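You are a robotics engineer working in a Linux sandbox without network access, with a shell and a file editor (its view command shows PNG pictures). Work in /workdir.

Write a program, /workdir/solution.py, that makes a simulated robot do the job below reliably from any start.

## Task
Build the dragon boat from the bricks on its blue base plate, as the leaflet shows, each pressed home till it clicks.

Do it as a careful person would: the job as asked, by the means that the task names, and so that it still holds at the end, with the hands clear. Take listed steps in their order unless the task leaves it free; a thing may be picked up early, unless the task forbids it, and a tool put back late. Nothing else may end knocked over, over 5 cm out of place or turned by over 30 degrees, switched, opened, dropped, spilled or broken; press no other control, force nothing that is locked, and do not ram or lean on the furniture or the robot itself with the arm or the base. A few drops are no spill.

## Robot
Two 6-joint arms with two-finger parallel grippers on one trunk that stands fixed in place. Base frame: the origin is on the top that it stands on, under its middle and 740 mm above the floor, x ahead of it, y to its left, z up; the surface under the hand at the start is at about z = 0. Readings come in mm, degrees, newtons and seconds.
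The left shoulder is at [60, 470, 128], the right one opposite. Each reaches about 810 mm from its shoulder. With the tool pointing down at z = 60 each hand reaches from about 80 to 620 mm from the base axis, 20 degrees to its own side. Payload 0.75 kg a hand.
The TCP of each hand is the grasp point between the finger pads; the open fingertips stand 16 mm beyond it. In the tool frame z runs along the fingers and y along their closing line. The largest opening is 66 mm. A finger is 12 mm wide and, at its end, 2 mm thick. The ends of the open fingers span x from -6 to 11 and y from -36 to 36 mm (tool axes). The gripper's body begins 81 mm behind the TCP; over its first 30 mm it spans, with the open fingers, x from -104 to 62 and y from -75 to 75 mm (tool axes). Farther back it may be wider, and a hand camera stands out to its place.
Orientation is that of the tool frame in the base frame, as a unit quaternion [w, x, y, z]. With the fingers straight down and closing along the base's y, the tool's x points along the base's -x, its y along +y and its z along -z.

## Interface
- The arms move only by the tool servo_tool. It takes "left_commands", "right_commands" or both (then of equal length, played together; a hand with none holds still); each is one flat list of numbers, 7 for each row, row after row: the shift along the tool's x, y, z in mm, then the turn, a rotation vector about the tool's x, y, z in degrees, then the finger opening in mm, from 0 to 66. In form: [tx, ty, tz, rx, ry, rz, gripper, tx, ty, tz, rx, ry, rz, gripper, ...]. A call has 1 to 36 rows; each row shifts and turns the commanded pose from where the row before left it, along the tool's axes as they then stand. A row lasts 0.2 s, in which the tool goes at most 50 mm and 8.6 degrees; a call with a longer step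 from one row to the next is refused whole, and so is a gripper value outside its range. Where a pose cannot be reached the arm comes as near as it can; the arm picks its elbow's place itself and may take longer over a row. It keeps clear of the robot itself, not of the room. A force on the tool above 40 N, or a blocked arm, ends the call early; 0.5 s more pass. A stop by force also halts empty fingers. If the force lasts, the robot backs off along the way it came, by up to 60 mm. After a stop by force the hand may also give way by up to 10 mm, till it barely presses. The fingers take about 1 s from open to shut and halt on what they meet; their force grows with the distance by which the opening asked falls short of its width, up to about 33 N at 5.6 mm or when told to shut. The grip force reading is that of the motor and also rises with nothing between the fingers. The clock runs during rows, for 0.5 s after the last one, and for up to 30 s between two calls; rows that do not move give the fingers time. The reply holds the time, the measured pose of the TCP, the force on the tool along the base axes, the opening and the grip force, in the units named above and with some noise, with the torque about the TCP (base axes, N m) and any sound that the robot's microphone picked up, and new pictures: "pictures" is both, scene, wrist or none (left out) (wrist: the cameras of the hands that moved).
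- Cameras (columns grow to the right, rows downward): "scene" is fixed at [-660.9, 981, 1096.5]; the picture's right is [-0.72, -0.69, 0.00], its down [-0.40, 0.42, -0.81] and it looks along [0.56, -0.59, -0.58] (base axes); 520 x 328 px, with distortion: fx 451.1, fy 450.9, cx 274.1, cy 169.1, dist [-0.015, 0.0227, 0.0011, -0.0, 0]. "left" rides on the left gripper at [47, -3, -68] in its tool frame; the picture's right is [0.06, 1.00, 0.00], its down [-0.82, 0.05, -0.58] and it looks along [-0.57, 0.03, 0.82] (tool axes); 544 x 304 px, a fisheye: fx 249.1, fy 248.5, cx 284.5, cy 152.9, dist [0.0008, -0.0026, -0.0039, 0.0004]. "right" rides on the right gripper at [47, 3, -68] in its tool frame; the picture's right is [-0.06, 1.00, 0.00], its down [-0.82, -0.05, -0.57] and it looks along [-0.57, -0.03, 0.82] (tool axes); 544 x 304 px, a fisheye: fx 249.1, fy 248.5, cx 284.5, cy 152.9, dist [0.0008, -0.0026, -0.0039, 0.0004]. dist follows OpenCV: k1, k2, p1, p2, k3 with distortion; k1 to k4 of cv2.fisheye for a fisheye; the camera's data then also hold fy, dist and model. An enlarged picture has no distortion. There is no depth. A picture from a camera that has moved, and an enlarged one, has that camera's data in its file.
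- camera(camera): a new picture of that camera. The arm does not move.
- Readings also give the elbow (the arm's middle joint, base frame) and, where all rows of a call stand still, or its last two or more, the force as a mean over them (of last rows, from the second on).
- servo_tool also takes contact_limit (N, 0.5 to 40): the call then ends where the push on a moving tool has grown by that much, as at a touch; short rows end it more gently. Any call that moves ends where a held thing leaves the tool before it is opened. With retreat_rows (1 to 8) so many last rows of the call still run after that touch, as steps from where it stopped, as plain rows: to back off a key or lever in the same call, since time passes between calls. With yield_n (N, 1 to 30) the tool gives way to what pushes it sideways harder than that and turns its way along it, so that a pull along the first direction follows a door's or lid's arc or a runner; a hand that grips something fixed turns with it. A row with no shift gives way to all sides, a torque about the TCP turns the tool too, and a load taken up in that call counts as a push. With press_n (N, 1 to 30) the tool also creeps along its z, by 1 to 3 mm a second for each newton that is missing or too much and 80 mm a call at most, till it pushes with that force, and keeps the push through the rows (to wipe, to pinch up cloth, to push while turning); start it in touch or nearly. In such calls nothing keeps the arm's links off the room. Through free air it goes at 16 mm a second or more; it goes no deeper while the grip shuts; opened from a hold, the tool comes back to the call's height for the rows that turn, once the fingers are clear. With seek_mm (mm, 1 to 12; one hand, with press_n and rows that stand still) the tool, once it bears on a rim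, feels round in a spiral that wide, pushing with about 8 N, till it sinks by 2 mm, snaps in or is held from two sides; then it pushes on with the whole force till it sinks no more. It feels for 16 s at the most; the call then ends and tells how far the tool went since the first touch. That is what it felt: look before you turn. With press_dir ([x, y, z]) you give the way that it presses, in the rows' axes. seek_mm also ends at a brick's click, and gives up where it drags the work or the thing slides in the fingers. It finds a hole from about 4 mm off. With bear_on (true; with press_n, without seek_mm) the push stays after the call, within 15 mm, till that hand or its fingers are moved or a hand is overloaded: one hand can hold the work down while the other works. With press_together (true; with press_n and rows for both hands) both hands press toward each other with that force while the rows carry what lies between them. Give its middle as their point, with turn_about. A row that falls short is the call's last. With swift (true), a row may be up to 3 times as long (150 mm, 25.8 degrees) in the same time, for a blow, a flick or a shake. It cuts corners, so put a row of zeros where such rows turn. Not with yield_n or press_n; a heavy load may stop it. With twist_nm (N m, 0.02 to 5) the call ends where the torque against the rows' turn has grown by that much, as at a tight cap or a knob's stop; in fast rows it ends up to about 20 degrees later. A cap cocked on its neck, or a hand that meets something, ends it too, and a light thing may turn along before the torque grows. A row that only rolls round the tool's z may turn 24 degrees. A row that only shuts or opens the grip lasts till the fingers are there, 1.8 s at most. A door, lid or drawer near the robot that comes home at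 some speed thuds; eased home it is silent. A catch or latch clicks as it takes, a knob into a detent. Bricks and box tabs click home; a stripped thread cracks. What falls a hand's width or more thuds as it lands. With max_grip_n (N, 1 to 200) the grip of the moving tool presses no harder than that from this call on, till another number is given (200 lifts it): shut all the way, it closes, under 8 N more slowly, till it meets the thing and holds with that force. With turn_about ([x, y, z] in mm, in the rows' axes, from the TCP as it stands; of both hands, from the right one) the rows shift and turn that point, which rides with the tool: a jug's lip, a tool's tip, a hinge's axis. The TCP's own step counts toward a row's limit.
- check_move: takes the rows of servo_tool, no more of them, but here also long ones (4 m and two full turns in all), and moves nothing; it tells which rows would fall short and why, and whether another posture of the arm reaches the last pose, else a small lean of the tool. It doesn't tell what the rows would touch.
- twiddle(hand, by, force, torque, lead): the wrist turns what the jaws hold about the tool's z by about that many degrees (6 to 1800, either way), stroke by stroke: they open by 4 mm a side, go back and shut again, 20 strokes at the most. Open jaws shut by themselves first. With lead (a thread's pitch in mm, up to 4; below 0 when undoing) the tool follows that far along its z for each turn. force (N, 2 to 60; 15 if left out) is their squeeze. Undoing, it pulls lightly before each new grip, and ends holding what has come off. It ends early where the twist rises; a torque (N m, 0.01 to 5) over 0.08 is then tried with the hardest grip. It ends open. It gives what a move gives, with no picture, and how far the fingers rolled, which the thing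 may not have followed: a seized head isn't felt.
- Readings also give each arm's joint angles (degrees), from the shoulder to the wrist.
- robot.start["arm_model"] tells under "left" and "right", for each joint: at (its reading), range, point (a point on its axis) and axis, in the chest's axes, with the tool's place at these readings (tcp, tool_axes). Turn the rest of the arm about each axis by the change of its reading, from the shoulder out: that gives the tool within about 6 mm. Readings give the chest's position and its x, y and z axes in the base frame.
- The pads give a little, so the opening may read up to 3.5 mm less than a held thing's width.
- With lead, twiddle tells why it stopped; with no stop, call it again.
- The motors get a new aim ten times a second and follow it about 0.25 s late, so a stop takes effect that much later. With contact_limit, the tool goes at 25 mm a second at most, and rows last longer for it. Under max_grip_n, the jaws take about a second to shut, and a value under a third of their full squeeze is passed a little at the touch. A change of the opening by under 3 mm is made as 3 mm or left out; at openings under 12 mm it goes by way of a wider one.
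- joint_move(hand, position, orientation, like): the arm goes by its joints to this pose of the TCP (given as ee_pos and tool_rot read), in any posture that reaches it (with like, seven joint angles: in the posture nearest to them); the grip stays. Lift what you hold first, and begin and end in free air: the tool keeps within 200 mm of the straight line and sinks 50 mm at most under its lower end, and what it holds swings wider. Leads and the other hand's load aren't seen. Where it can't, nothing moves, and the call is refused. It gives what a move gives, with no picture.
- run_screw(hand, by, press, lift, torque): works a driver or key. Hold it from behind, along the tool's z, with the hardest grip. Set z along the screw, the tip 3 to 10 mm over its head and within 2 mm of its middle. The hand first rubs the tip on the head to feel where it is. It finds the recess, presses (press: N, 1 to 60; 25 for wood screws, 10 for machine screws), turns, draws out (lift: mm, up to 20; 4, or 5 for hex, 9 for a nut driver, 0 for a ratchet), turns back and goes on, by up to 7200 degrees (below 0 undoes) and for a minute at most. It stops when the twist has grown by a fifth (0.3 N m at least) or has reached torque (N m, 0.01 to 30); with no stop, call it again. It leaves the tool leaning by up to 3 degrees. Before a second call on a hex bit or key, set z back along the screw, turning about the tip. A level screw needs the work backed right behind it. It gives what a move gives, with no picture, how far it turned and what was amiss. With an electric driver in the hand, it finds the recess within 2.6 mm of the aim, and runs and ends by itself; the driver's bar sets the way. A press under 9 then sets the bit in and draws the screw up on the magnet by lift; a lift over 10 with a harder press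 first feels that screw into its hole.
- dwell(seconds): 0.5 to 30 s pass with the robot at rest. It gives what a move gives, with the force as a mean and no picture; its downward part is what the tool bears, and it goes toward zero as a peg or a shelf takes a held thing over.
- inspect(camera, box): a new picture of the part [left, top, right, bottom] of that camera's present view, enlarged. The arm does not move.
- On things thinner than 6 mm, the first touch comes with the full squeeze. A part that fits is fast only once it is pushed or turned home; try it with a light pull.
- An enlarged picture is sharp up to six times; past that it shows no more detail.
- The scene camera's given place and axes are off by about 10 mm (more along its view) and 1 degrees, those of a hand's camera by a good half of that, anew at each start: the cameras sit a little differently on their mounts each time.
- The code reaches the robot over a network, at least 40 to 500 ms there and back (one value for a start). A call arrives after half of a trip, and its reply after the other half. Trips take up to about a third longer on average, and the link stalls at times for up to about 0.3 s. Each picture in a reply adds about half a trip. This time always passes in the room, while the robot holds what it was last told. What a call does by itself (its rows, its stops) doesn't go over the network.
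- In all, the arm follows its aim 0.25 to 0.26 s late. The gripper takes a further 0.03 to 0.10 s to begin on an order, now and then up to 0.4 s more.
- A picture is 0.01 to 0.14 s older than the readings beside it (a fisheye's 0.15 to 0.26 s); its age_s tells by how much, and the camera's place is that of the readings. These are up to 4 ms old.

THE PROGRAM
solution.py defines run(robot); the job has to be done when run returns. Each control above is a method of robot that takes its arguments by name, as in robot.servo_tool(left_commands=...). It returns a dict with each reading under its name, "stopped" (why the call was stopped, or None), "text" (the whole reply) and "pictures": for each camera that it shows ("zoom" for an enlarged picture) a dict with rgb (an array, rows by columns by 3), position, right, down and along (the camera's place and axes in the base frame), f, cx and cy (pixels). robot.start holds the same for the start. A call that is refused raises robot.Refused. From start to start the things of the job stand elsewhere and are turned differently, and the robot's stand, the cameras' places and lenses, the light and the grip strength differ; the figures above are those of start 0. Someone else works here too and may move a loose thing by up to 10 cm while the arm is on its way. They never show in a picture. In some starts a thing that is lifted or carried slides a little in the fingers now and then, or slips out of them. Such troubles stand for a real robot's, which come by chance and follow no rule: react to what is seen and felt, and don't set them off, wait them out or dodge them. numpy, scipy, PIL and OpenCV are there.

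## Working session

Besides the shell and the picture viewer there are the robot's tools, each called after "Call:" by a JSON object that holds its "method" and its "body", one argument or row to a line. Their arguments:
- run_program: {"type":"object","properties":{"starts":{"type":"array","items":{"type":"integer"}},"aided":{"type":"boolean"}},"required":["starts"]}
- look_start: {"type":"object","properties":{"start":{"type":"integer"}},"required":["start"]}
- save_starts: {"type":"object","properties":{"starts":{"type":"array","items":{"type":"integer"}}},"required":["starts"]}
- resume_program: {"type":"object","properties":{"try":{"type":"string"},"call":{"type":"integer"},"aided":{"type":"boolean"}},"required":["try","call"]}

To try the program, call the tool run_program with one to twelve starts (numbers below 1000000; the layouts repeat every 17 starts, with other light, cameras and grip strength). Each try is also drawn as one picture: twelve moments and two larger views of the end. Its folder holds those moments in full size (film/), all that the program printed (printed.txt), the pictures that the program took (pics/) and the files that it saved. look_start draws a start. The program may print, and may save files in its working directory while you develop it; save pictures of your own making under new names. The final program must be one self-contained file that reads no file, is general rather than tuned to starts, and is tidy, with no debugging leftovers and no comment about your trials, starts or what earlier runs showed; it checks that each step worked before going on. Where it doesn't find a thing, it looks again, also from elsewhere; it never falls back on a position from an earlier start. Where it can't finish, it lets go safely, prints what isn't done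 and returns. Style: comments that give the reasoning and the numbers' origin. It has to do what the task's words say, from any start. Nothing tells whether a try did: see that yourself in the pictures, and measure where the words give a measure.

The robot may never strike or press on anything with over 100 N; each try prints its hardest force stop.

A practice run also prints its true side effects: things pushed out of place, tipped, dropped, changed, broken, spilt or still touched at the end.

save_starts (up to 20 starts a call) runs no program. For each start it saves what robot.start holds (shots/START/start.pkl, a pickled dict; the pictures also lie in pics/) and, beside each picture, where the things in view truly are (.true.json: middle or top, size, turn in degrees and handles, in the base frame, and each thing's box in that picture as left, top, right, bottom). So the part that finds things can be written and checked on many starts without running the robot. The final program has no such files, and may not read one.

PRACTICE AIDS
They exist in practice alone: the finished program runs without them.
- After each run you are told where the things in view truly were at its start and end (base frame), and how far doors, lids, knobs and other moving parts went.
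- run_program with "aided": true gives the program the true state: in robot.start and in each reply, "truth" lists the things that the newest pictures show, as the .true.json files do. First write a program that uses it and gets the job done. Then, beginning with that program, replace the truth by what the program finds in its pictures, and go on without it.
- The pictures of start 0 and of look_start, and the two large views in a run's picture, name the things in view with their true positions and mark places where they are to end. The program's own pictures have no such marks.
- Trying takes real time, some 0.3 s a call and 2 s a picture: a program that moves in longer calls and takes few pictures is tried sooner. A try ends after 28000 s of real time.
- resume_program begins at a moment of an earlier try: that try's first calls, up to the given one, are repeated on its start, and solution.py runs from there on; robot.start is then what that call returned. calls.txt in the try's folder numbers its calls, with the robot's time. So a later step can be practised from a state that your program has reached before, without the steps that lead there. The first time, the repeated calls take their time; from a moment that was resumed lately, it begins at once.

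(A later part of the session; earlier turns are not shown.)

Call:
{"method": "run_program", "body": {
  "starts": [323000,335090,347184,359273,371363,383442,395523,407615,419705,431799,443874,455968]
}}

```text
start 323000: the program ran to its end; ended at 2165 s after 966 calls; force stops 0; side effects: none; picture: runs/044_start323000/film.png
truly, at the start (base frame, mm): blue base plate middle [221.0, -2.0, 14.0], turned 90.0 degrees; red two-by-four brick middle [314.0, 196.0, 21.0], turned 88.0 degrees; red two-by-two brick middle [409.0, -178.0, 21.0], turned 28.0 degrees; red two-by-four brick middle [229.0, 164.0, 21.0], turned 67.0 degrees; yellow two-by-four brick middle [315.0, -221.0, 21.0], turned 87.0 degrees; yellow two-by-four brick middle [379.0, 150.0, 21.0], turned -154.0 degrees; yellow two-by-four brick middle [398.0, -239.0, 21.0], turned 162.0 degrees; brown two-by-six building plate middle [298.0, -334.0, 14.0], turned 147.0 degrees; brown two-by-six building plate middle [374.0, -89.0, 14.0], turned 90.0 degrees; white two-by-two brick middle [270.0, 267.0, 21.0], turned -86.0 degrees; white two-by-two brick middle [403.0, 212.0, 21.0], turned 68.0 degrees; green two-by-two brick middle [354.0, 48.0, 21.0], turned 168.0 degrees; green two-by-two brick middle [427.0, 264.0, 21.0], turned 2.0 degrees; beige round brick middle [425.0, -13.0, 21.0], turned -70.0 degrees; beige round brick middle [449.0, -91.0, 21.0], turned 129.0 degrees; green two-by-two sloped brick middle [297.0, 360.0, 21.0], turned 138.0 degrees
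truly, at the end (base frame, mm): blue base plate middle [219.0, -5.0, 14.0], turned 90.0 degrees; red two-by-four brick middle [219.0, -53.0, 27.0], turned -90.0 degrees; red two-by-two brick middle [219.0, -5.0, 27.0], turned -91.0 degrees; red two-by-four brick middle [219.0, 43.0, 27.0], turned -90.0 degrees; yellow two-by-four brick middle [219.0, -5.0, 46.0], turned -91.0 degrees; yellow two-by-four brick middle [219.0, 59.0, 46.0], turned 90.0 degrees; yellow two-by-four brick middle [218.0, -69.0, 46.0], turned -90.0 degrees; brown two-by-six building plate middle [219.0, 27.0, 59.0], turned -1.0 degrees; brown two-by-six building plate middle [219.0, -21.0, 59.0], turned -1.0 degrees; white two-by-two brick middle [219.0, 27.0, 72.0], turned 90.0 degrees; white two-by-two brick middle [219.0, -21.0, 72.0], turned 179.0 degrees; green two-by-two brick middle [218.0, -85.0, 85.0], turned 0.0 degrees; green two-by-two brick middle [220.0, 75.0, 66.0], turned -90.0 degrees; beige round brick middle [219.0, -21.0, 91.0], turned 179.0 degrees; beige round brick middle [219.0, 27.0, 91.0], turned -90.0 degrees; green two-by-two sloped brick middle [220.0, 75.0, 85.0], turned -90.0 degrees
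The dragon boat is built.

start 335090: the program ran to its end; ended at 1620 s after 819 calls; force stops 0; side effects: none; picture: runs/044_start335090/film.png
truly, at the start (base frame, mm): blue base plate middle [205.0, -5.0, 14.0], turned 91.0 degrees; red two-by-four brick middle [391.0, 193.0, 21.0], turned -4.0 degrees; red two-by-two brick middle [335.0, -214.0, 21.0], turned 170.0 degrees; red two-by-four brick middle [299.0, 362.0, 21.0], turned -35.0 degrees; yellow two-by-four brick middle [425.0, -146.0, 21.0], turned 33.0 degrees; yellow two-by-four brick middle [353.0, 76.0, 21.0], turned -90.0 degrees; yellow two-by-four brick middle [207.0, -174.0, 21.0], turned -78.0 degrees; brown two-by-six building plate middle [175.0, -300.0, 14.0], turned 109.0 degrees; brown two-by-six building plate middle [359.0, -90.0, 14.0], turned 91.0 degrees; white two-by-two brick middle [182.0, 156.0, 21.0], turned 39.0 degrees; white two-by-two brick middle [419.0, 78.0, 21.0], turned 91.0 degrees; green two-by-two brick middle [299.0, 43.0, 21.0], turned 92.0 degrees; green two-by-two brick middle [391.0, 262.0, 21.0], turned 105.0 degrees; beige round brick middle [346.0, -8.0, 21.0], turned 24.0 degrees; beige round brick middle [405.0, 131.0, 21.0], turned -73.0 degrees; green two-by-two sloped brick middle [238.0, 229.0, 21.0], turned 161.0 degrees
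truly, at the end (base frame, mm): blue base plate middle [205.0, -6.0, 14.0], turned 91.0 degrees; red two-by-four brick middle [206.0, -54.0, 27.0], turned 91.0 degrees; red two-by-two brick middle [205.0, -6.0, 27.0], turned -179.0 degrees; red two-by-four brick middle [204.0, 42.0, 27.0], turned 91.0 degrees; yellow two-by-four brick middle [206.0, -70.0, 46.0], turned -89.0 degrees; yellow two-by-four brick middle [204.0, 58.0, 46.0], turned 91.0 degrees; yellow two-by-four brick middle [205.0, -6.0, 46.0], turned 91.0 degrees; brown two-by-six building plate middle [204.0, 26.0, 59.0], turned 1.0 degrees; brown two-by-six building plate middle [205.0, -22.0, 59.0], turned 1.0 degrees; white two-by-two brick middle [204.0, 25.0, 72.0], turned -179.0 degrees; white two-by-two brick middle [205.0, -22.0, 72.0], turned -89.0 degrees; green two-by-two brick middle [207.0, -87.0, 65.0], turned -179.0 degrees; green two-by-two brick middle [203.0, 73.0, 66.0], turned -89.0 degrees; beige round brick middle [205.0, -22.0, 91.0], turned 91.0 degrees; beige round brick middle [204.0, 25.0, 91.0], turned 91.0 degrees; green two-by-two sloped brick middle [203.0, 73.0, 85.0], turned -89.0 degrees
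Trying again: the red 2x4 brick is not where it was seen.
The dragon boat is built.

start 347184: the program ran to its end; ended at 1896 s after 886 calls; force stops 0; side effects: none; picture: runs/044_start347184/film.png
truly, at the start (base frame, mm): blue base plate middle [221.0, -2.0, 14.0], turned 90.0 degrees; red two-by-four brick middle [314.0, 196.0, 21.0], turned 88.0 degrees; red two-by-two brick middle [326.0, -202.0, 21.0], turned 88.0 degrees; red two-by-four brick middle [213.0, 271.0, 21.0], turned -75.0 degrees; yellow two-by-four brick middle [411.0, -204.0, 21.0], turned -127.0 degrees; yellow two-by-four brick middle [431.0, -1.0, 21.0], turned -99.0 degrees; yellow two-by-four brick middle [226.0, -336.0, 21.0], turned -40.0 degrees; brown two-by-six building plate middle [153.0, -241.0, 13.0], turned 136.0 degrees; brown two-by-six building plate middle [374.0, -89.0, 14.0], turned 90.0 degrees; white two-by-two brick middle [189.0, 153.0, 21.0], turned -180.0 degrees; white two-by-two brick middle [374.0, 212.0, 21.0], turned 89.0 degrees; green two-by-two brick middle [446.0, 217.0, 21.0], turned 5.0 degrees; green two-by-two brick middle [188.0, 360.0, 21.0], turned 141.0 degrees; beige round brick middle [444.0, -97.0, 21.0], turned 74.0 degrees; beige round brick middle [367.0, 153.0, 21.0], turned -101.0 degrees; green two-by-two sloped brick middle [309.0, 313.0, 21.0], turned -64.0 degrees
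truly, at the end (base frame, mm): blue base plate middle [221.0, -7.0, 14.0], turned 90.0 degrees; red two-by-four brick middle [220.0, -55.0, 27.0], turned 90.0 degrees; red two-by-two brick middle [221.0, -7.0, 27.0], turned -90.0 degrees; red two-by-four brick middle [221.0, 41.0, 27.0], turned 90.0 degrees; yellow two-by-four brick middle [220.0, -71.0, 46.0], turned -90.0 degrees; yellow two-by-four brick middle [221.0, 57.0, 46.0], turned -90.0 degrees; yellow two-by-four brick middle [221.0, -7.0, 46.0], turned 90.0 degrees; brown two-by-six building plate middle [221.0, 25.0, 59.0], turned 0.0 degrees; brown two-by-six building plate middle [221.0, -23.0, 59.0], turned 0.0 degrees; white two-by-two brick middle [221.0, 25.0, 72.0], turned 0.0 degrees; white two-by-two brick middle [221.0, -23.0, 72.0], turned 180.0 degrees; green two-by-two brick middle [220.0, -87.0, 85.0], turned 0.0 degrees; green two-by-two brick middle [220.0, -87.0, 66.0], turned 90.0 degrees; beige round brick middle [220.0, -23.0, 91.0], turned 90.0 degrees; beige round brick middle [221.0, 25.0, 91.0], turned 0.0 degrees; green two-by-two sloped brick middle [221.0, 73.0, 85.0], turned -91.0 degrees
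The dragon boat is built.

start 359273: the program ran to its end; ended at 1917 s after 801 calls; force stops 0; side effects: none; picture: runs/044_start359273/film.png
truly, at the start (base frame, mm): blue base plate middle [204.0, 7.0, 14.0], turned 88.0 degrees; red two-by-four brick middle [426.0, 140.0, 21.0], turned -133.0 degrees; red two-by-two brick middle [421.0, -30.0, 21.0], turned -99.0 degrees; red two-by-four brick middle [236.0, 164.0, 21.0], turned 92.0 degrees; yellow two-by-four brick middle [319.0, -185.0, 21.0], turned 92.0 degrees; yellow two-by-four brick middle [421.0, 27.0, 21.0], turned -165.0 degrees; yellow two-by-four brick middle [245.0, -196.0, 21.0], turned -174.0 degrees; brown two-by-six building plate middle [160.0, -238.0, 14.0], turned 60.0 degrees; brown two-by-six building plate middle [354.0, -86.0, 14.0], turned 88.0 degrees; white two-by-two brick middle [325.0, 319.0, 21.0], turned 170.0 degrees; white two-by-two brick middle [364.0, 216.0, 21.0], turned 87.0 degrees; green two-by-two brick middle [300.0, 50.0, 21.0], turned 89.0 degrees; green two-by-two brick middle [183.0, 188.0, 21.0], turned 134.0 degrees; beige round brick middle [306.0, 177.0, 21.0], turned 112.0 degrees; beige round brick middle [438.0, -103.0, 21.0], turned 60.0 degrees; green two-by-two sloped brick middle [433.0, 267.0, 21.0], turned 153.0 degrees
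truly, at the end (base frame, mm): blue base plate middle [207.0, 5.0, 14.0], turned 88.0 degrees; red two-by-four brick middle [206.0, -43.0, 27.0], turned -92.0 degrees; red two-by-two brick middle [207.0, 5.0, 27.0], turned -2.0 degrees; red two-by-four brick middle [209.0, 53.0, 27.0], turned -92.0 degrees; yellow two-by-four brick middle [205.0, -59.0, 46.0], turned -92.0 degrees; yellow two-by-four brick middle [209.0, 69.0, 46.0], turned 88.0 degrees; yellow two-by-four brick middle [207.0, 5.0, 46.0], turned 88.0 degrees; brown two-by-six building plate middle [208.0, 37.0, 59.0], turned -2.0 degrees; brown two-by-six building plate middle [207.0, -11.0, 59.0], turned 178.0 degrees; white two-by-two brick middle [208.0, 37.0, 72.0], turned -92.0 degrees; white two-by-two brick middle [207.0, -11.0, 72.0], turned 178.0 degrees; green two-by-two brick middle [205.0, -75.0, 85.0], turned 178.0 degrees; green two-by-two brick middle [209.0, 85.0, 66.0], turned -92.0 degrees; beige round brick middle [208.0, 37.0, 91.0], turned -92.0 degrees; beige round brick middle [207.0, -11.0, 91.0], turned 178.0 degrees; green two-by-two sloped brick middle [209.0, 85.0, 85.0], turned -91.0 degrees
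The dragon boat is built.

start 371363: the program ran to its end; ended at 1889 s after 924 calls; force stops 0; side effects: none; picture: runs/044_start371363/film.png
truly, at the start (base frame, mm): blue base plate middle [214.0, 2.0, 14.0], turned 89.0 degrees; red two-by-four brick middle [337.0, 202.0, 21.0], turned 99.0 degrees; red two-by-two brick middle [304.0, -66.0, 21.0], turned -46.0 degrees; red two-by-four brick middle [168.0, 346.0, 21.0], turned -7.0 degrees; yellow two-by-four brick middle [315.0, -204.0, 21.0], turned 78.0 degrees; yellow two-by-four brick middle [371.0, 23.0, 21.0], turned 55.0 degrees; yellow two-by-four brick middle [209.0, -300.0, 21.0], turned -68.0 degrees; brown two-by-six building plate middle [152.0, -189.0, 14.0], turned 39.0 degrees; brown two-by-six building plate middle [400.0, -216.0, 14.0], turned 4.0 degrees; white two-by-two brick middle [429.0, 239.0, 21.0], turned 174.0 degrees; white two-by-two brick middle [421.0, 106.0, 21.0], turned -119.0 degrees; green two-by-two brick middle [439.0, -8.0, 21.0], turned 74.0 degrees; green two-by-two brick middle [239.0, 329.0, 21.0], turned 106.0 degrees; beige round brick middle [395.0, 185.0, 21.0], turned 152.0 degrees; beige round brick middle [375.0, -89.0, 21.0], turned 140.0 degrees; green two-by-two sloped brick middle [339.0, 349.0, 21.0], turned 127.0 degrees
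truly, at the end (base frame, mm): blue base plate middle [213.0, -1.0, 14.0], turned 89.0 degrees; red two-by-four brick middle [214.0, 47.0, 27.0], turned -91.0 degrees; red two-by-two brick middle [213.0, -2.0, 27.0], turned 179.0 degrees; red two-by-four brick middle [212.0, -49.0, 27.0], turned -91.0 degrees; yellow two-by-four brick middle [212.0, -66.0, 46.0], turned -91.0 degrees; yellow two-by-four brick middle [214.0, 62.0, 46.0], turned 89.0 degrees; yellow two-by-four brick middle [213.0, -1.0, 46.0], turned 89.0 degrees; brown two-by-six building plate middle [213.0, 30.0, 59.0], turned -1.0 degrees; brown two-by-six building plate middle [213.0, -18.0, 59.0], turned 179.0 degrees; white two-by-two brick middle [213.0, 30.0, 72.0], turned -91.0 degrees; white two-by-two brick middle [213.0, -17.0, 72.0], turned -1.0 degrees; green two-by-two brick middle [212.0, -82.0, 85.0], turned 89.0 degrees; green two-by-two brick middle [214.0, 79.0, 66.0], turned -91.0 degrees; beige round brick middle [213.0, 30.0, 91.0], turned -91.0 degrees; beige round brick middle [213.0, -17.0, 91.0], turned -1.0 degrees; green two-by-two sloped brick middle [214.0, 79.0, 85.0], turned -91.0 degrees
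The dragon boat is built.

start 383442: the program ran to its end; ended at 1851 s after 920 calls; force stops 0; side effects: none; picture: runs/044_start383442/film.png
truly, at the start (base frame, mm): blue base plate middle [221.0, -2.0, 14.0], turned 90.0 degrees; red two-by-four brick middle [314.0, 196.0, 21.0], turned 88.0 degrees; red two-by-two brick middle [310.0, -222.0, 21.0], turned 41.0 degrees; red two-by-four brick middle [157.0, 183.0, 20.0], turned 174.0 degrees; yellow two-by-four brick middle [386.0, -182.0, 21.0], turned 35.0 degrees; yellow two-by-four brick middle [347.0, 47.0, 21.0], turned -13.0 degrees; yellow two-by-four brick middle [317.0, -303.0, 21.0], turned 129.0 degrees; brown two-by-six building plate middle [179.0, -205.0, 14.0], turned 126.0 degrees; brown two-by-six building plate middle [374.0, -89.0, 14.0], turned 90.0 degrees; white two-by-two brick middle [248.0, 206.0, 21.0], turned 30.0 degrees; white two-by-two brick middle [441.0, 185.0, 21.0], turned 72.0 degrees; green two-by-two brick middle [459.0, 132.0, 21.0], turned 78.0 degrees; green two-by-two brick middle [197.0, 240.0, 21.0], turned 2.0 degrees; beige round brick middle [371.0, 151.0, 21.0], turned 91.0 degrees; beige round brick middle [442.0, -9.0, 21.0], turned 92.0 degrees; green two-by-two sloped brick middle [374.0, 347.0, 21.0], turned -138.0 degrees
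truly, at the end (base frame, mm): blue base plate middle [225.0, -6.0, 14.0], turned 89.0 degrees; red two-by-four brick middle [226.0, 42.0, 27.0], turned -91.0 degrees; red two-by-two brick middle [225.0, -6.0, 27.0], turned -91.0 degrees; red two-by-four brick middle [225.0, -54.0, 27.0], turned -91.0 degrees; yellow two-by-four brick middle [225.0, -6.0, 46.0], turned -91.0 degrees; yellow two-by-four brick middle [226.0, 58.0, 46.0], turned 89.0 degrees; yellow two-by-four brick middle [224.0, -70.0, 46.0], turned -91.0 degrees; brown two-by-six building plate middle [226.0, 26.0, 59.0], turned -1.0 degrees; brown two-by-six building plate middle [225.0, -22.0, 59.0], turned -1.0 degrees; white two-by-two brick middle [226.0, 26.0, 72.0], turned 179.0 degrees; white two-by-two brick middle [225.0, -22.0, 72.0], turned 89.0 degrees; green two-by-two brick middle [224.0, -85.0, 85.0], turned 89.0 degrees; green two-by-two brick middle [227.0, 74.0, 66.0], turned 179.0 degrees; beige round brick middle [226.0, 27.0, 91.0], turned -91.0 degrees; beige round brick middle [225.0, -22.0, 91.0], turned -1.0 degrees; green two-by-two sloped brick middle [227.0, 75.0, 85.0], turned -91.0 degrees
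The dragon boat is built.

start 395523: the program ran to its end; ended at 2008 s after 964 calls; force stops 0; side effects: none; picture: runs/044_start395523/film.png
truly, at the start (base frame, mm): blue base plate middle [157.0, 25.0, 14.0], turned 103.0 degrees; red two-by-four brick middle [288.0, 222.0, 21.0], turned 110.0 degrees; red two-by-two brick middle [394.0, -89.0, 21.0], turned -158.0 degrees; red two-by-four brick middle [190.0, 346.0, 21.0], turned -156.0 degrees; yellow two-by-four brick middle [317.0, -162.0, 21.0], turned -87.0 degrees; yellow two-by-four brick middle [371.0, 76.0, 21.0], turned -91.0 degrees; yellow two-by-four brick middle [209.0, -153.0, 21.0], turned -96.0 degrees; brown two-by-six building plate middle [150.0, -214.0, 11.0], turned -80.0 degrees; brown two-by-six building plate middle [451.0, -30.0, 14.0], turned 87.0 degrees; white two-by-two brick middle [147.0, 205.0, 17.0], turned -143.0 degrees; white two-by-two brick middle [348.0, 209.0, 21.0], turned -50.0 degrees; green two-by-two brick middle [434.0, 181.0, 21.0], turned 99.0 degrees; green two-by-two brick middle [307.0, 322.0, 21.0], turned 5.0 degrees; beige round brick middle [371.0, 151.0, 21.0], turned 91.0 degrees; beige round brick middle [442.0, 79.0, 21.0], turned -155.0 degrees; green two-by-two sloped brick middle [356.0, 320.0, 21.0], turned -83.0 degrees
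truly, at the end (base frame, mm): blue base plate middle [204.0, 1.0, 14.0], turned 90.0 degrees; red two-by-four brick middle [204.0, 49.0, 27.0], turned -90.0 degrees; red two-by-two brick middle [204.0, 1.0, 27.0], turned 90.0 degrees; red two-by-four brick middle [204.0, -47.0, 27.0], turned 90.0 degrees; yellow two-by-four brick middle [204.0, -63.0, 46.0], turned 90.0 degrees; yellow two-by-four brick middle [204.0, 65.0, 46.0], turned 90.0 degrees; yellow two-by-four brick middle [204.0, 1.0, 46.0], turned 90.0 degrees; brown two-by-six building plate middle [204.0, 33.0, 59.0], turned -180.0 degrees; brown two-by-six building plate middle [204.0, -15.0, 59.0], turned 180.0 degrees; white two-by-two brick middle [204.0, -15.0, 72.0], turned 0.0 degrees; white two-by-two brick middle [204.0, 33.0, 72.0], turned 90.0 degrees; green two-by-two brick middle [204.0, -79.0, 85.0], turned 90.0 degrees; green two-by-two brick middle [204.0, 81.0, 66.0], turned 90.0 degrees; beige round brick middle [204.0, 33.0, 91.0], turned -90.0 degrees; beige round brick middle [204.0, -15.0, 91.0], turned 0.0 degrees; green two-by-two sloped brick middle [204.0, 81.0, 85.0], turned -90.0 degrees
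The dragon boat is built.

start 407615: the program ran to its end; ended at 1852 s after 909 calls; force stops 0; side effects: none; picture: runs/044_start407615/film.png
truly, at the start (base frame, mm): blue base plate middle [194.0, 34.0, 14.0], turned 87.0 degrees; red two-by-four brick middle [314.0, 196.0, 21.0], turned 88.0 degrees; red two-by-two brick middle [311.0, -151.0, 21.0], turned 92.0 degrees; red two-by-four brick middle [257.0, 195.0, 21.0], turned -88.0 degrees; yellow two-by-four brick middle [423.0, -194.0, 21.0], turned 148.0 degrees; yellow two-by-four brick middle [436.0, -18.0, 21.0], turned -61.0 degrees; yellow two-by-four brick middle [295.0, -288.0, 21.0], turned -80.0 degrees; brown two-by-six building plate middle [170.0, -153.0, 14.0], turned 51.0 degrees; brown two-by-six building plate middle [374.0, -89.0, 14.0], turned 90.0 degrees; white two-by-two brick middle [327.0, 367.0, 21.0], turned -16.0 degrees; white two-by-two brick middle [374.0, 212.0, 21.0], turned 89.0 degrees; green two-by-two brick middle [426.0, 62.0, 21.0], turned 138.0 degrees; green two-by-two brick middle [214.0, 324.0, 21.0], turned -137.0 degrees; beige round brick middle [371.0, 151.0, 21.0], turned 91.0 degrees; beige round brick middle [450.0, 171.0, 21.0], turned 92.0 degrees; green two-by-two sloped brick middle [431.0, 226.0, 21.0], turned -163.0 degrees
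truly, at the end (base frame, mm): blue base plate middle [194.0, 35.0, 14.0], turned 86.0 degrees; red two-by-four brick middle [191.0, -12.0, 27.0], turned -94.0 degrees; red two-by-two brick middle [194.0, 35.0, 27.0], turned -4.0 degrees; red two-by-four brick middle [198.0, 83.0, 27.0], turned 86.0 degrees; yellow two-by-four brick middle [190.0, -28.0, 46.0], turned -94.0 degrees; yellow two-by-four brick middle [199.0, 99.0, 46.0], turned -94.0 degrees; yellow two-by-four brick middle [195.0, 35.0, 46.0], turned -94.0 degrees; brown two-by-six building plate middle [197.0, 67.0, 59.0], turned -4.0 degrees; brown two-by-six building plate middle [193.0, 19.0, 59.0], turned -4.0 degrees; white two-by-two brick middle [197.0, 67.0, 72.0], turned 86.0 degrees; white two-by-two brick middle [193.0, 19.0, 72.0], turned 176.0 degrees; green two-by-two brick middle [189.0, -45.0, 85.0], turned -94.0 degrees; green two-by-two brick middle [200.0, 115.0, 66.0], turned -4.0 degrees; beige round brick middle [197.0, 67.0, 91.0], turned -94.0 degrees; beige round brick middle [194.0, 20.0, 91.0], turned -93.0 degrees; green two-by-two sloped brick middle [200.0, 115.0, 85.0], turned -94.0 degrees
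Trying again: the red 2x4 brick is not where it was seen.
Trying again: the red 2x2 brick has slid in the fingers.
The dragon boat is built.

start 419705: the program ran to its end; ended at 930 s after 441 calls; force stops 1, the hardest at 41 N; side effects: dragon is still touched; dragon is still touched; picture: runs/044_start419705/film.png
truly, at the start (base frame, mm): blue base plate middle [161.0, -12.0, 14.0], turned -66.0 degrees; red two-by-four brick middle [314.0, 196.0, 21.0], turned 88.0 degrees; red two-by-two brick middle [298.0, -9.0, 21.0], turned 120.0 degrees; red two-by-four brick middle [298.0, 282.0, 21.0], turned -51.0 degrees; yellow two-by-four brick middle [377.0, -220.0, 21.0], turned -87.0 degrees; yellow two-by-four brick middle [371.0, 76.0, 21.0], turned -91.0 degrees; yellow two-by-four brick middle [274.0, -242.0, 21.0], turned 177.0 degrees; brown two-by-six building plate middle [149.0, -208.0, 13.0], turned 173.0 degrees; brown two-by-six building plate middle [374.0, -89.0, 14.0], turned 90.0 degrees; white two-by-two brick middle [347.0, 369.0, 21.0], turned -162.0 degrees; white two-by-two brick middle [364.0, 167.0, 21.0], turned 107.0 degrees; green two-by-two brick middle [445.0, -84.0, 21.0], turned -143.0 degrees; green two-by-two brick middle [149.0, 240.0, 17.0], turned 132.0 degrees; beige round brick middle [442.0, 40.0, 21.0], turned -98.0 degrees; beige round brick middle [287.0, 46.0, 21.0], turned -165.0 degrees; green two-by-two sloped brick middle [170.0, 299.0, 21.0], turned -11.0 degrees
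truly, at the end (base frame, mm): blue base plate middle [406.0, 6.0, 31.0], turned 0.0 degrees; red two-by-four brick middle [454.0, 3.0, 44.0], turned 0.0 degrees; red two-by-two brick middle [406.0, 2.0, 43.0], turned 0.0 degrees; red two-by-four brick middle [358.0, 2.0, 42.0], turned -180.0 degrees; yellow two-by-four brick middle [470.0, -3.0, 62.0], turned -180.0 degrees; yellow two-by-four brick middle [342.0, -4.0, 60.0], turned -180.0 degrees; yellow two-by-four brick middle [406.0, -4.0, 61.0], turned 0.0 degrees; brown two-by-six building plate middle [150.0, -208.0, 13.0], turned 173.0 degrees; brown two-by-six building plate middle [373.0, -8.0, 76.0], turned 90.0 degrees; white two-by-two brick middle [347.0, 369.0, 21.0], turned -162.0 degrees; white two-by-two brick middle [364.0, 167.0, 21.0], turned 107.0 degrees; green two-by-two brick middle [447.0, -84.0, 21.0], turned -140.0 degrees; green two-by-two brick middle [149.0, 240.0, 17.0], turned 132.0 degrees; beige round brick middle [442.0, 40.0, 21.0], turned -98.0 degrees; beige round brick middle [289.0, 47.0, 23.0], turned -165.0 degrees; green two-by-two sloped brick middle [170.0, 299.0, 21.0], turned -11.0 degrees
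Trying again: the boat is not where it was seen.
Not finished: the base plate is not to be found.
Still to be put on: brown 2x6 plate, brown 2x6 plate, green 2x2 brick, white 2x2 brick, white 2x2 brick, green 2x2 brick, green 2x2 slope, beige round brick, beige round brick, green 2x2 brick, orange 1x2 brick, red 2x3 brick, green 2x3 slope, orange 1x2 brick.
The right hand stays where it is: stopped in row 8 (right hand): the force on the tool passed its limit at 41 N (the readings are from after the stop); the commanded pose is now the measured one.

start 431799: the program ran to its end; ended at 2514 s after 1139 calls; force stops 0; side effects: none; picture: runs/044_start431799/film.png
truly, at the start (base frame, mm): blue base plate middle [159.0, -115.0, 14.0], turned -98.0 degrees; red two-by-four brick middle [340.0, 128.0, 21.0], turned -173.0 degrees; red two-by-two brick middle [422.0, -27.0, 21.0], turned -73.0 degrees; red two-by-four brick middle [222.0, 116.0, 21.0], turned 62.0 degrees; yellow two-by-four brick middle [438.0, -164.0, 21.0], turned 56.0 degrees; yellow two-by-four brick middle [371.0, 26.0, 21.0], turned -91.0 degrees; yellow two-by-four brick middle [378.0, -326.0, 21.0], turned -173.0 degrees; brown two-by-six building plate middle [172.0, -309.0, 14.0], turned 34.0 degrees; brown two-by-six building plate middle [374.0, -139.0, 14.0], turned 90.0 degrees; white two-by-two brick middle [223.0, 308.0, 21.0], turned -48.0 degrees; white two-by-two brick middle [410.0, 158.0, 21.0], turned 119.0 degrees; green two-by-two brick middle [316.0, -5.0, 21.0], turned 91.0 degrees; green two-by-two brick middle [151.0, 213.0, 18.0], turned 120.0 degrees; beige round brick middle [319.0, -70.0, 21.0], turned 38.0 degrees; beige round brick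 middle [427.0, 93.0, 21.0], turned 23.0 degrees; green two-by-two sloped brick middle [152.0, 136.0, 18.0], turned 118.0 degrees
truly, at the end (base frame, mm): blue base plate middle [203.0, -42.0, 14.0], turned -91.0 degrees; red two-by-four brick middle [203.0, -90.0, 27.0], turned -91.0 degrees; red two-by-two brick middle [203.0, -42.0, 27.0], turned 179.0 degrees; red two-by-four brick middle [204.0, 6.0, 27.0], turned 89.0 degrees; yellow two-by-four brick middle [202.0, -106.0, 46.0], turned 89.0 degrees; yellow two-by-four brick middle [205.0, 22.0, 46.0], turned -91.0 degrees; yellow two-by-four brick middle [203.0, -42.0, 46.0], turned 89.0 degrees; brown two-by-six building plate middle [203.0, -58.0, 59.0], turned 179.0 degrees; brown two-by-six building plate middle [204.0, -10.0, 59.0], turned -1.0 degrees; white two-by-two brick middle [204.0, -10.0, 72.0], turned -91.0 degrees; white two-by-two brick middle [203.0, -58.0, 72.0], turned 89.0 degrees; green two-by-two brick middle [205.0, 38.0, 66.0], turned 89.0 degrees; green two-by-two brick middle [202.0, -122.0, 85.0], turned 179.0 degrees; beige round brick middle [204.0, -10.0, 91.0], turned -91.0 degrees; beige round brick middle [203.0, -58.0, 91.0], turned -1.0 degrees; green two-by-two sloped brick middle [205.0, 38.0, 85.0], turned -91.0 degrees
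Trying again: the green 2x2 brick has slid in the fingers.
Trying again: the beige round brick is not where it was seen.
The dragon boat is built.

start 443874: the program ran to its end; ended at 1858 s after 894 calls; force stops 0; side effects: none; picture: runs/044_start443874/film.png
truly, at the start (base frame, mm): blue base plate middle [154.0, -22.0, 13.0], turned -101.0 degrees; red two-by-four brick middle [314.0, 146.0, 21.0], turned 89.0 degrees; red two-by-two brick middle [312.0, -89.0, 21.0], turned -134.0 degrees; red two-by-four brick middle [227.0, 141.0, 21.0], turned -12.0 degrees; yellow two-by-four brick middle [315.0, -271.0, 21.0], turned 87.0 degrees; yellow two-by-four brick middle [448.0, -193.0, 21.0], turned 104.0 degrees; yellow two-by-four brick middle [303.0, -350.0, 21.0], turned -149.0 degrees; brown two-by-six building plate middle [187.0, -349.0, 14.0], turned 11.0 degrees; brown two-by-six building plate middle [374.0, -139.0, 14.0], turned 90.0 degrees; white two-by-two brick middle [345.0, 303.0, 21.0], turned 155.0 degrees; white two-by-two brick middle [392.0, -58.0, 21.0], turned 95.0 degrees; green two-by-two brick middle [354.0, 51.0, 21.0], turned -88.0 degrees; green two-by-two brick middle [222.0, 237.0, 21.0], turned -51.0 degrees; beige round brick middle [305.0, -163.0, 21.0], turned 154.0 degrees; beige round brick middle [452.0, -122.0, 21.0], turned -87.0 degrees; green two-by-two sloped brick middle [430.0, 209.0, 21.0], turned 27.0 degrees
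truly, at the end (base frame, mm): blue base plate middle [198.0, -6.0, 14.0], turned -90.0 degrees; red two-by-four brick middle [198.0, -54.0, 27.0], turned -90.0 degrees; red two-by-two brick middle [198.0, -6.0, 27.0], turned -90.0 degrees; red two-by-four brick middle [199.0, 42.0, 27.0], turned 90.0 degrees; yellow two-by-four brick middle [198.0, -6.0, 46.0], turned 90.0 degrees; yellow two-by-four brick middle [198.0, -70.0, 46.0], turned -90.0 degrees; yellow two-by-four brick middle [199.0, 58.0, 46.0], turned 90.0 degrees; brown two-by-six building plate middle [198.0, -22.0, 59.0], turned 180.0 degrees; brown two-by-six building plate middle [198.0, 26.0, 59.0], turned 0.0 degrees; white two-by-two brick middle [199.0, 26.0, 72.0], turned -90.0 degrees; white two-by-two brick middle [198.0, -22.0, 72.0], turned -90.0 degrees; green two-by-two brick middle [198.0, -86.0, 85.0], turned 90.0 degrees; green two-by-two brick middle [199.0, 74.0, 66.0], turned 90.0 degrees; beige round brick middle [199.0, 26.0, 91.0], turned 180.0 degrees; beige round brick middle [198.0, -22.0, 91.0], turned 90.0 degrees; green two-by-two sloped brick middle [199.0, 74.0, 85.0], turned -90.0 degrees
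The dragon boat is built.

start 455968: the program ran to its end; ended at 1916 s after 964 calls; force stops 0; side effects: none; picture: runs/044_start455968/film.png
truly, at the start (base frame, mm): blue base plate middle [159.0, 148.0, 14.0], turned 172.0 degrees; red two-by-four brick middle [314.0, 96.0, 21.0], turned 89.0 degrees; red two-by-two brick middle [455.0, -239.0, 21.0], turned 23.0 degrees; red two-by-four brick middle [316.0, 257.0, 21.0], turned 177.0 degrees; yellow two-by-four brick middle [365.0, -313.0, 21.0], turned -143.0 degrees; yellow two-by-four brick middle [385.0, -37.0, 21.0], turned -35.0 degrees; yellow two-by-four brick middle [328.0, -421.0, 21.0], turned 13.0 degrees; brown two-by-six building plate middle [200.0, -80.0, 14.0], turned -83.0 degrees; brown two-by-six building plate middle [426.0, -115.0, 14.0], turned 8.0 degrees; white two-by-two brick middle [393.0, 247.0, 21.0], turned -118.0 degrees; white two-by-two brick middle [363.0, 72.0, 21.0], turned 81.0 degrees; green two-by-two brick middle [312.0, -71.0, 21.0], turned 95.0 degrees; green two-by-two brick middle [207.0, 246.0, 21.0], turned -116.0 degrees; beige round brick middle [454.0, -35.0, 21.0], turned -11.0 degrees; beige round brick middle [440.0, 79.0, 21.0], turned 148.0 degrees; green two-by-two sloped brick middle [441.0, 147.0, 21.0], turned -169.0 degrees
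truly, at the end (base frame, mm): blue base plate middle [201.0, -1.0, 14.0], turned 90.0 degrees; red two-by-four brick middle [201.0, -49.0, 27.0], turned -90.0 degrees; red two-by-four brick middle [201.0, 47.0, 27.0], turned -90.0 degrees; yellow two-by-four brick middle [201.0, -1.0, 46.0], turned 90.0 degrees; yellow two-by-four brick middle [201.0, 63.0, 46.0], turned -90.0 degrees; yellow two-by-four brick middle [201.0, -65.0, 46.0], turned 90.0 degrees; brown two-by-six building plate middle [201.0, -17.0, 59.0], turned -180.0 degrees; brown two-by-six building plate middle [201.0, 31.0, 59.0], turned 0.0 degrees; white two-by-two brick middle [201.0, 31.0, 72.0], turned 0.0 degrees; white two-by-two brick middle [201.0, -17.0, 72.0], turned -180.0 degrees; green two-by-two brick middle [201.0, -81.0, 85.0], turned -90.0 degrees; green two-by-two brick middle [201.0, 79.0, 66.0], turned 0.0 degrees; beige round brick middle [201.0, -17.0, 91.0], turned -180.0 degrees; beige round brick middle [201.0, 31.0, 91.0], turned -90.0 degrees; green two-by-two sloped brick middle [201.0, 79.0, 85.0], turned -90.0 degrees; green two-by-two brick middle [201.0, -81.0, 66.0], turned 90.0 degrees
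The dragon boat is built.
```

View /workdir/runs/044_start419705/film.png

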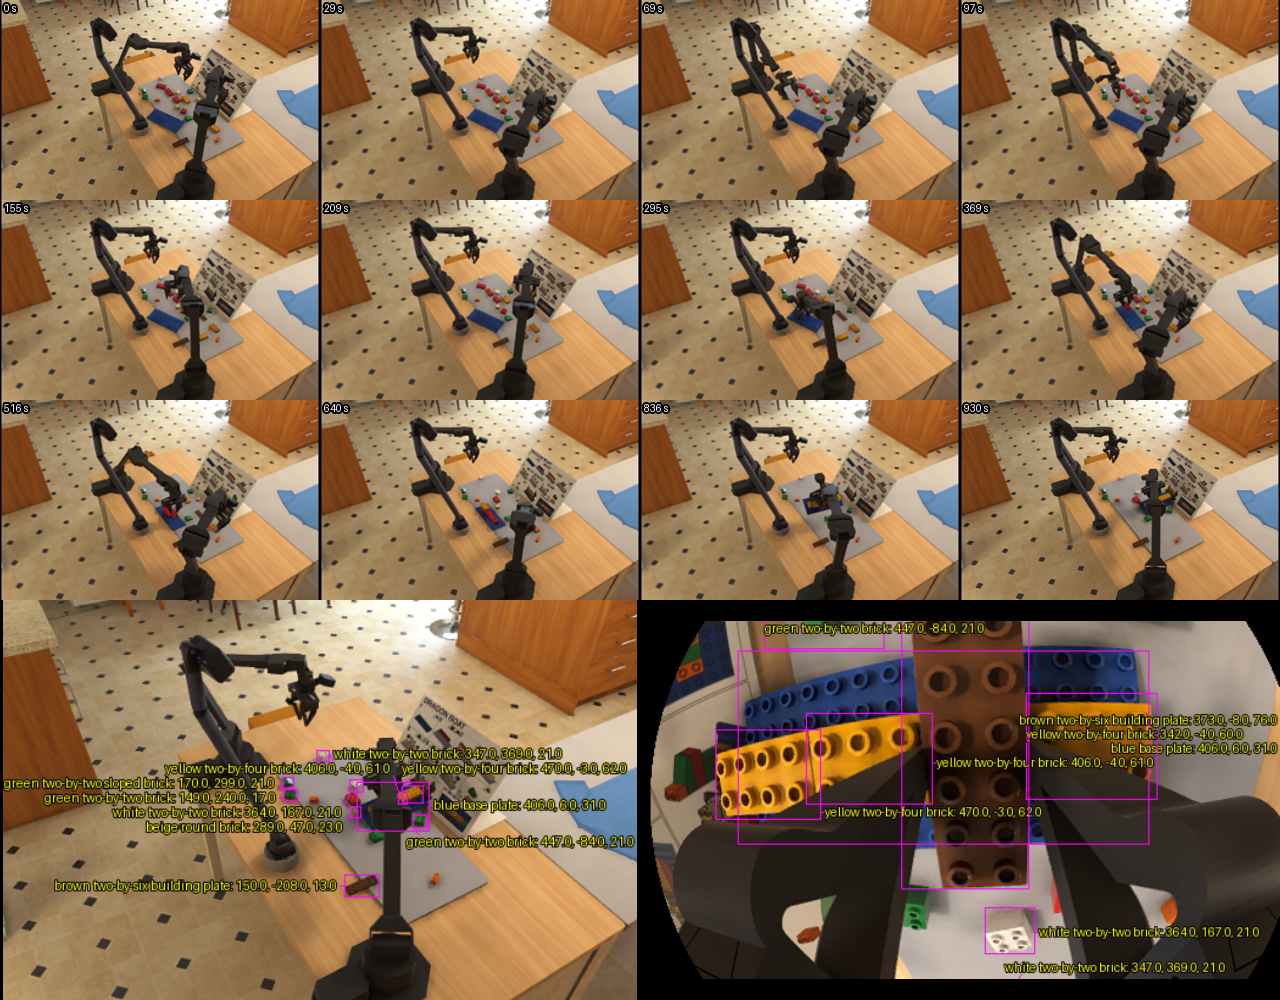

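```bash
cd /workdir && ls runs/044_start419705 runs/044_start419705/film && ls runs/044_start419705/pics | grep png | tail -60 | tr '\n' ' ' && tail -75 runs/044_start419705/calls.txt | cut -c1-220
```

```text
runs/044_start419705:
calls.txt
film
film.png
pics
printed.txt
solution.py

runs/044_start419705/film:
00_0s.png
01_29s.png
02_69s.png
03_97s.png
04_155s.png
05_209s.png
06_295s.png
07_369s.png
08_516s.png
09_640s.png
10_836s.png
11_930s.png
266_zoom.png 268_zoom.png 280_zoom.png 285_zoom.png 288_zoom.png 294_zoom.png 297_zoom.png 301_zoom.png 304_zoom.png 306_zoom.png 315_zoom.png 319_zoom.png 323_zoom.png 326_zoom.png 330_zoom.png 334_zoom.png 340_zoom.png 342_zoom.png 344_zoom.png 356_zoom.png 360_zoom.png 364_zoom.png 369_zoom.png 373_zoom.png 378_zoom.png 381_zoom.png 384_zoom.png 386_zoom.png 395_zoom.png 400_zoom.png 403_zoom.png 407_zoom.png 410_zoom.png 414_zoom.png 417_zoom.png 419_zoom.png 427_zoom.png 428_zoom.png 433_zoom.png 437_zoom.png 442_zoom.png 446_zoom.png 449_zoom.png 451_zoom.png 453_zoom.png 455_zoom.png 458_zoom.png 460_zoom.png 463_zoom.png 466_zoom.png 469_zoom.png 471_zoom.png 473_zoom.png 475_zoom.png 477_zoom.png 480_zoom.png 482_zoom.png 484_zoom.png 487_zoom.png 490_zoom.png 367 795.4 s servo_tool
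368 797.4 s servo_tool
369 797.5 s inspect
370 799.5 s servo_tool
371 799.6 s inspect
372 801.6 s servo_tool
373 803.0 s servo_tool
374 804.4 s servo_tool
375 805.8 s servo_tool
376 808.0 s servo_tool
377 810.2 s servo_tool
378 812.4 s servo_tool
379 812.5 s inspect
380 812.7 s inspect
381 814.3 s servo_tool
382 816.3 s servo_tool
383 818.3 s servo_tool
384 820.3 s servo_tool
385 820.4 s inspect
386 822.3 s servo_tool
387 827.7 s servo_tool
388 829.7 s servo_tool
389 829.8 s inspect
390 832.3 s servo_tool
391 835.9 s servo_tool
392 838.7 s servo_tool
393 838.8 s inspect
394 842.2 s servo_tool
395 845.8 s servo_tool
396 848.0 s servo_tool
397 848.1 s inspect
398 851.5 s servo_tool
399 853.5 s servo_tool
400 853.6 s inspect
401 857.6 s servo_tool
402 857.7 s inspect
403 860.3 s servo_tool
404 860.4 s inspect
405 865.1 s servo_tool
406 865.2 s inspect
407 868.1 s servo_tool
408 870.1 s servo_tool
409 870.2 s inspect
410 874.0 s servo_tool
411 874.0 s inspect
412 877.6 s servo_tool
413 879.6 s servo_tool
414 879.7 s inspect
415 883.4 s servo_tool
416 883.5 s inspect
417 886.7 s servo_tool
418 888.7 s servo_tool
419 888.8 s inspect
420 893.0 s servo_tool
421 893.1 s inspect
422 896.7 s servo_tool
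423 896.8 s inspect
424 901.1 s servo_tool
425 901.2 s inspect
426 904.1 s servo_tool
427 904.2 s inspect
428 907.3 s servo_tool
429 909.3 s servo_tool
430 909.4 s inspect
431 912.7 s servo_tool
432 912.9 s inspect
433 915.6 s servo_tool
434 915.7 s inspect
435 918.8 s servo_tool
436 920.8 s servo_tool
437 920.9 s inspect
438 925.1 s servo_tool
439 927.3 s servo_tool
440 927.4 s inspect
441 929.5 s servo_tool
```

```bash
cd /workdir && cat dev/pics.py; grep -n inspect runs/044_start419705/calls.txt | tail -40 | head -22; python dev/pics.py 044_start419705 4 380 407 410 414 417 419 427 428 433 437 442 446 449
```

```text
# pics.py runfolder cols size n n ... : the program's own pictures, numbered
import sys,cv2
sys.path.insert(0,'/workdir/dev')
from mont import mont
ims=[]
for n in sys.argv[4:]:
    im=cv2.imread('/workdir/runs/%s/pics/%03d_zoom.png'%(sys.argv[1],int(n))); cv2.putText(im,n,(8,34),0,1.2,(255,0,255),2); ims.append(im)
mont(ims,int(sys.argv[2]),int(sys.argv[3]))
315:315 695.0 s inspect
319:319 701.4 s inspect
324:324 710.0 s inspect
327:327 714.5 s inspect
332:332 729.5 s inspect
335:335 733.7 s inspect
338:338 738.3 s inspect
340:340 740.3 s inspect
348:348 754.1 s inspect
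353:353 768.9 s inspect
356:356 773.5 s inspect
360:360 780.0 s inspect
363:363 784.4 s inspect
366:366 792.9 s inspect
369:369 797.5 s inspect
371:371 799.6 s inspect
379:379 812.5 s inspect
380:380 812.7 s inspect
385:385 820.4 s inspect
389:389 829.8 s inspect
393:393 838.8 s inspect
397:397 848.1 s inspect
```

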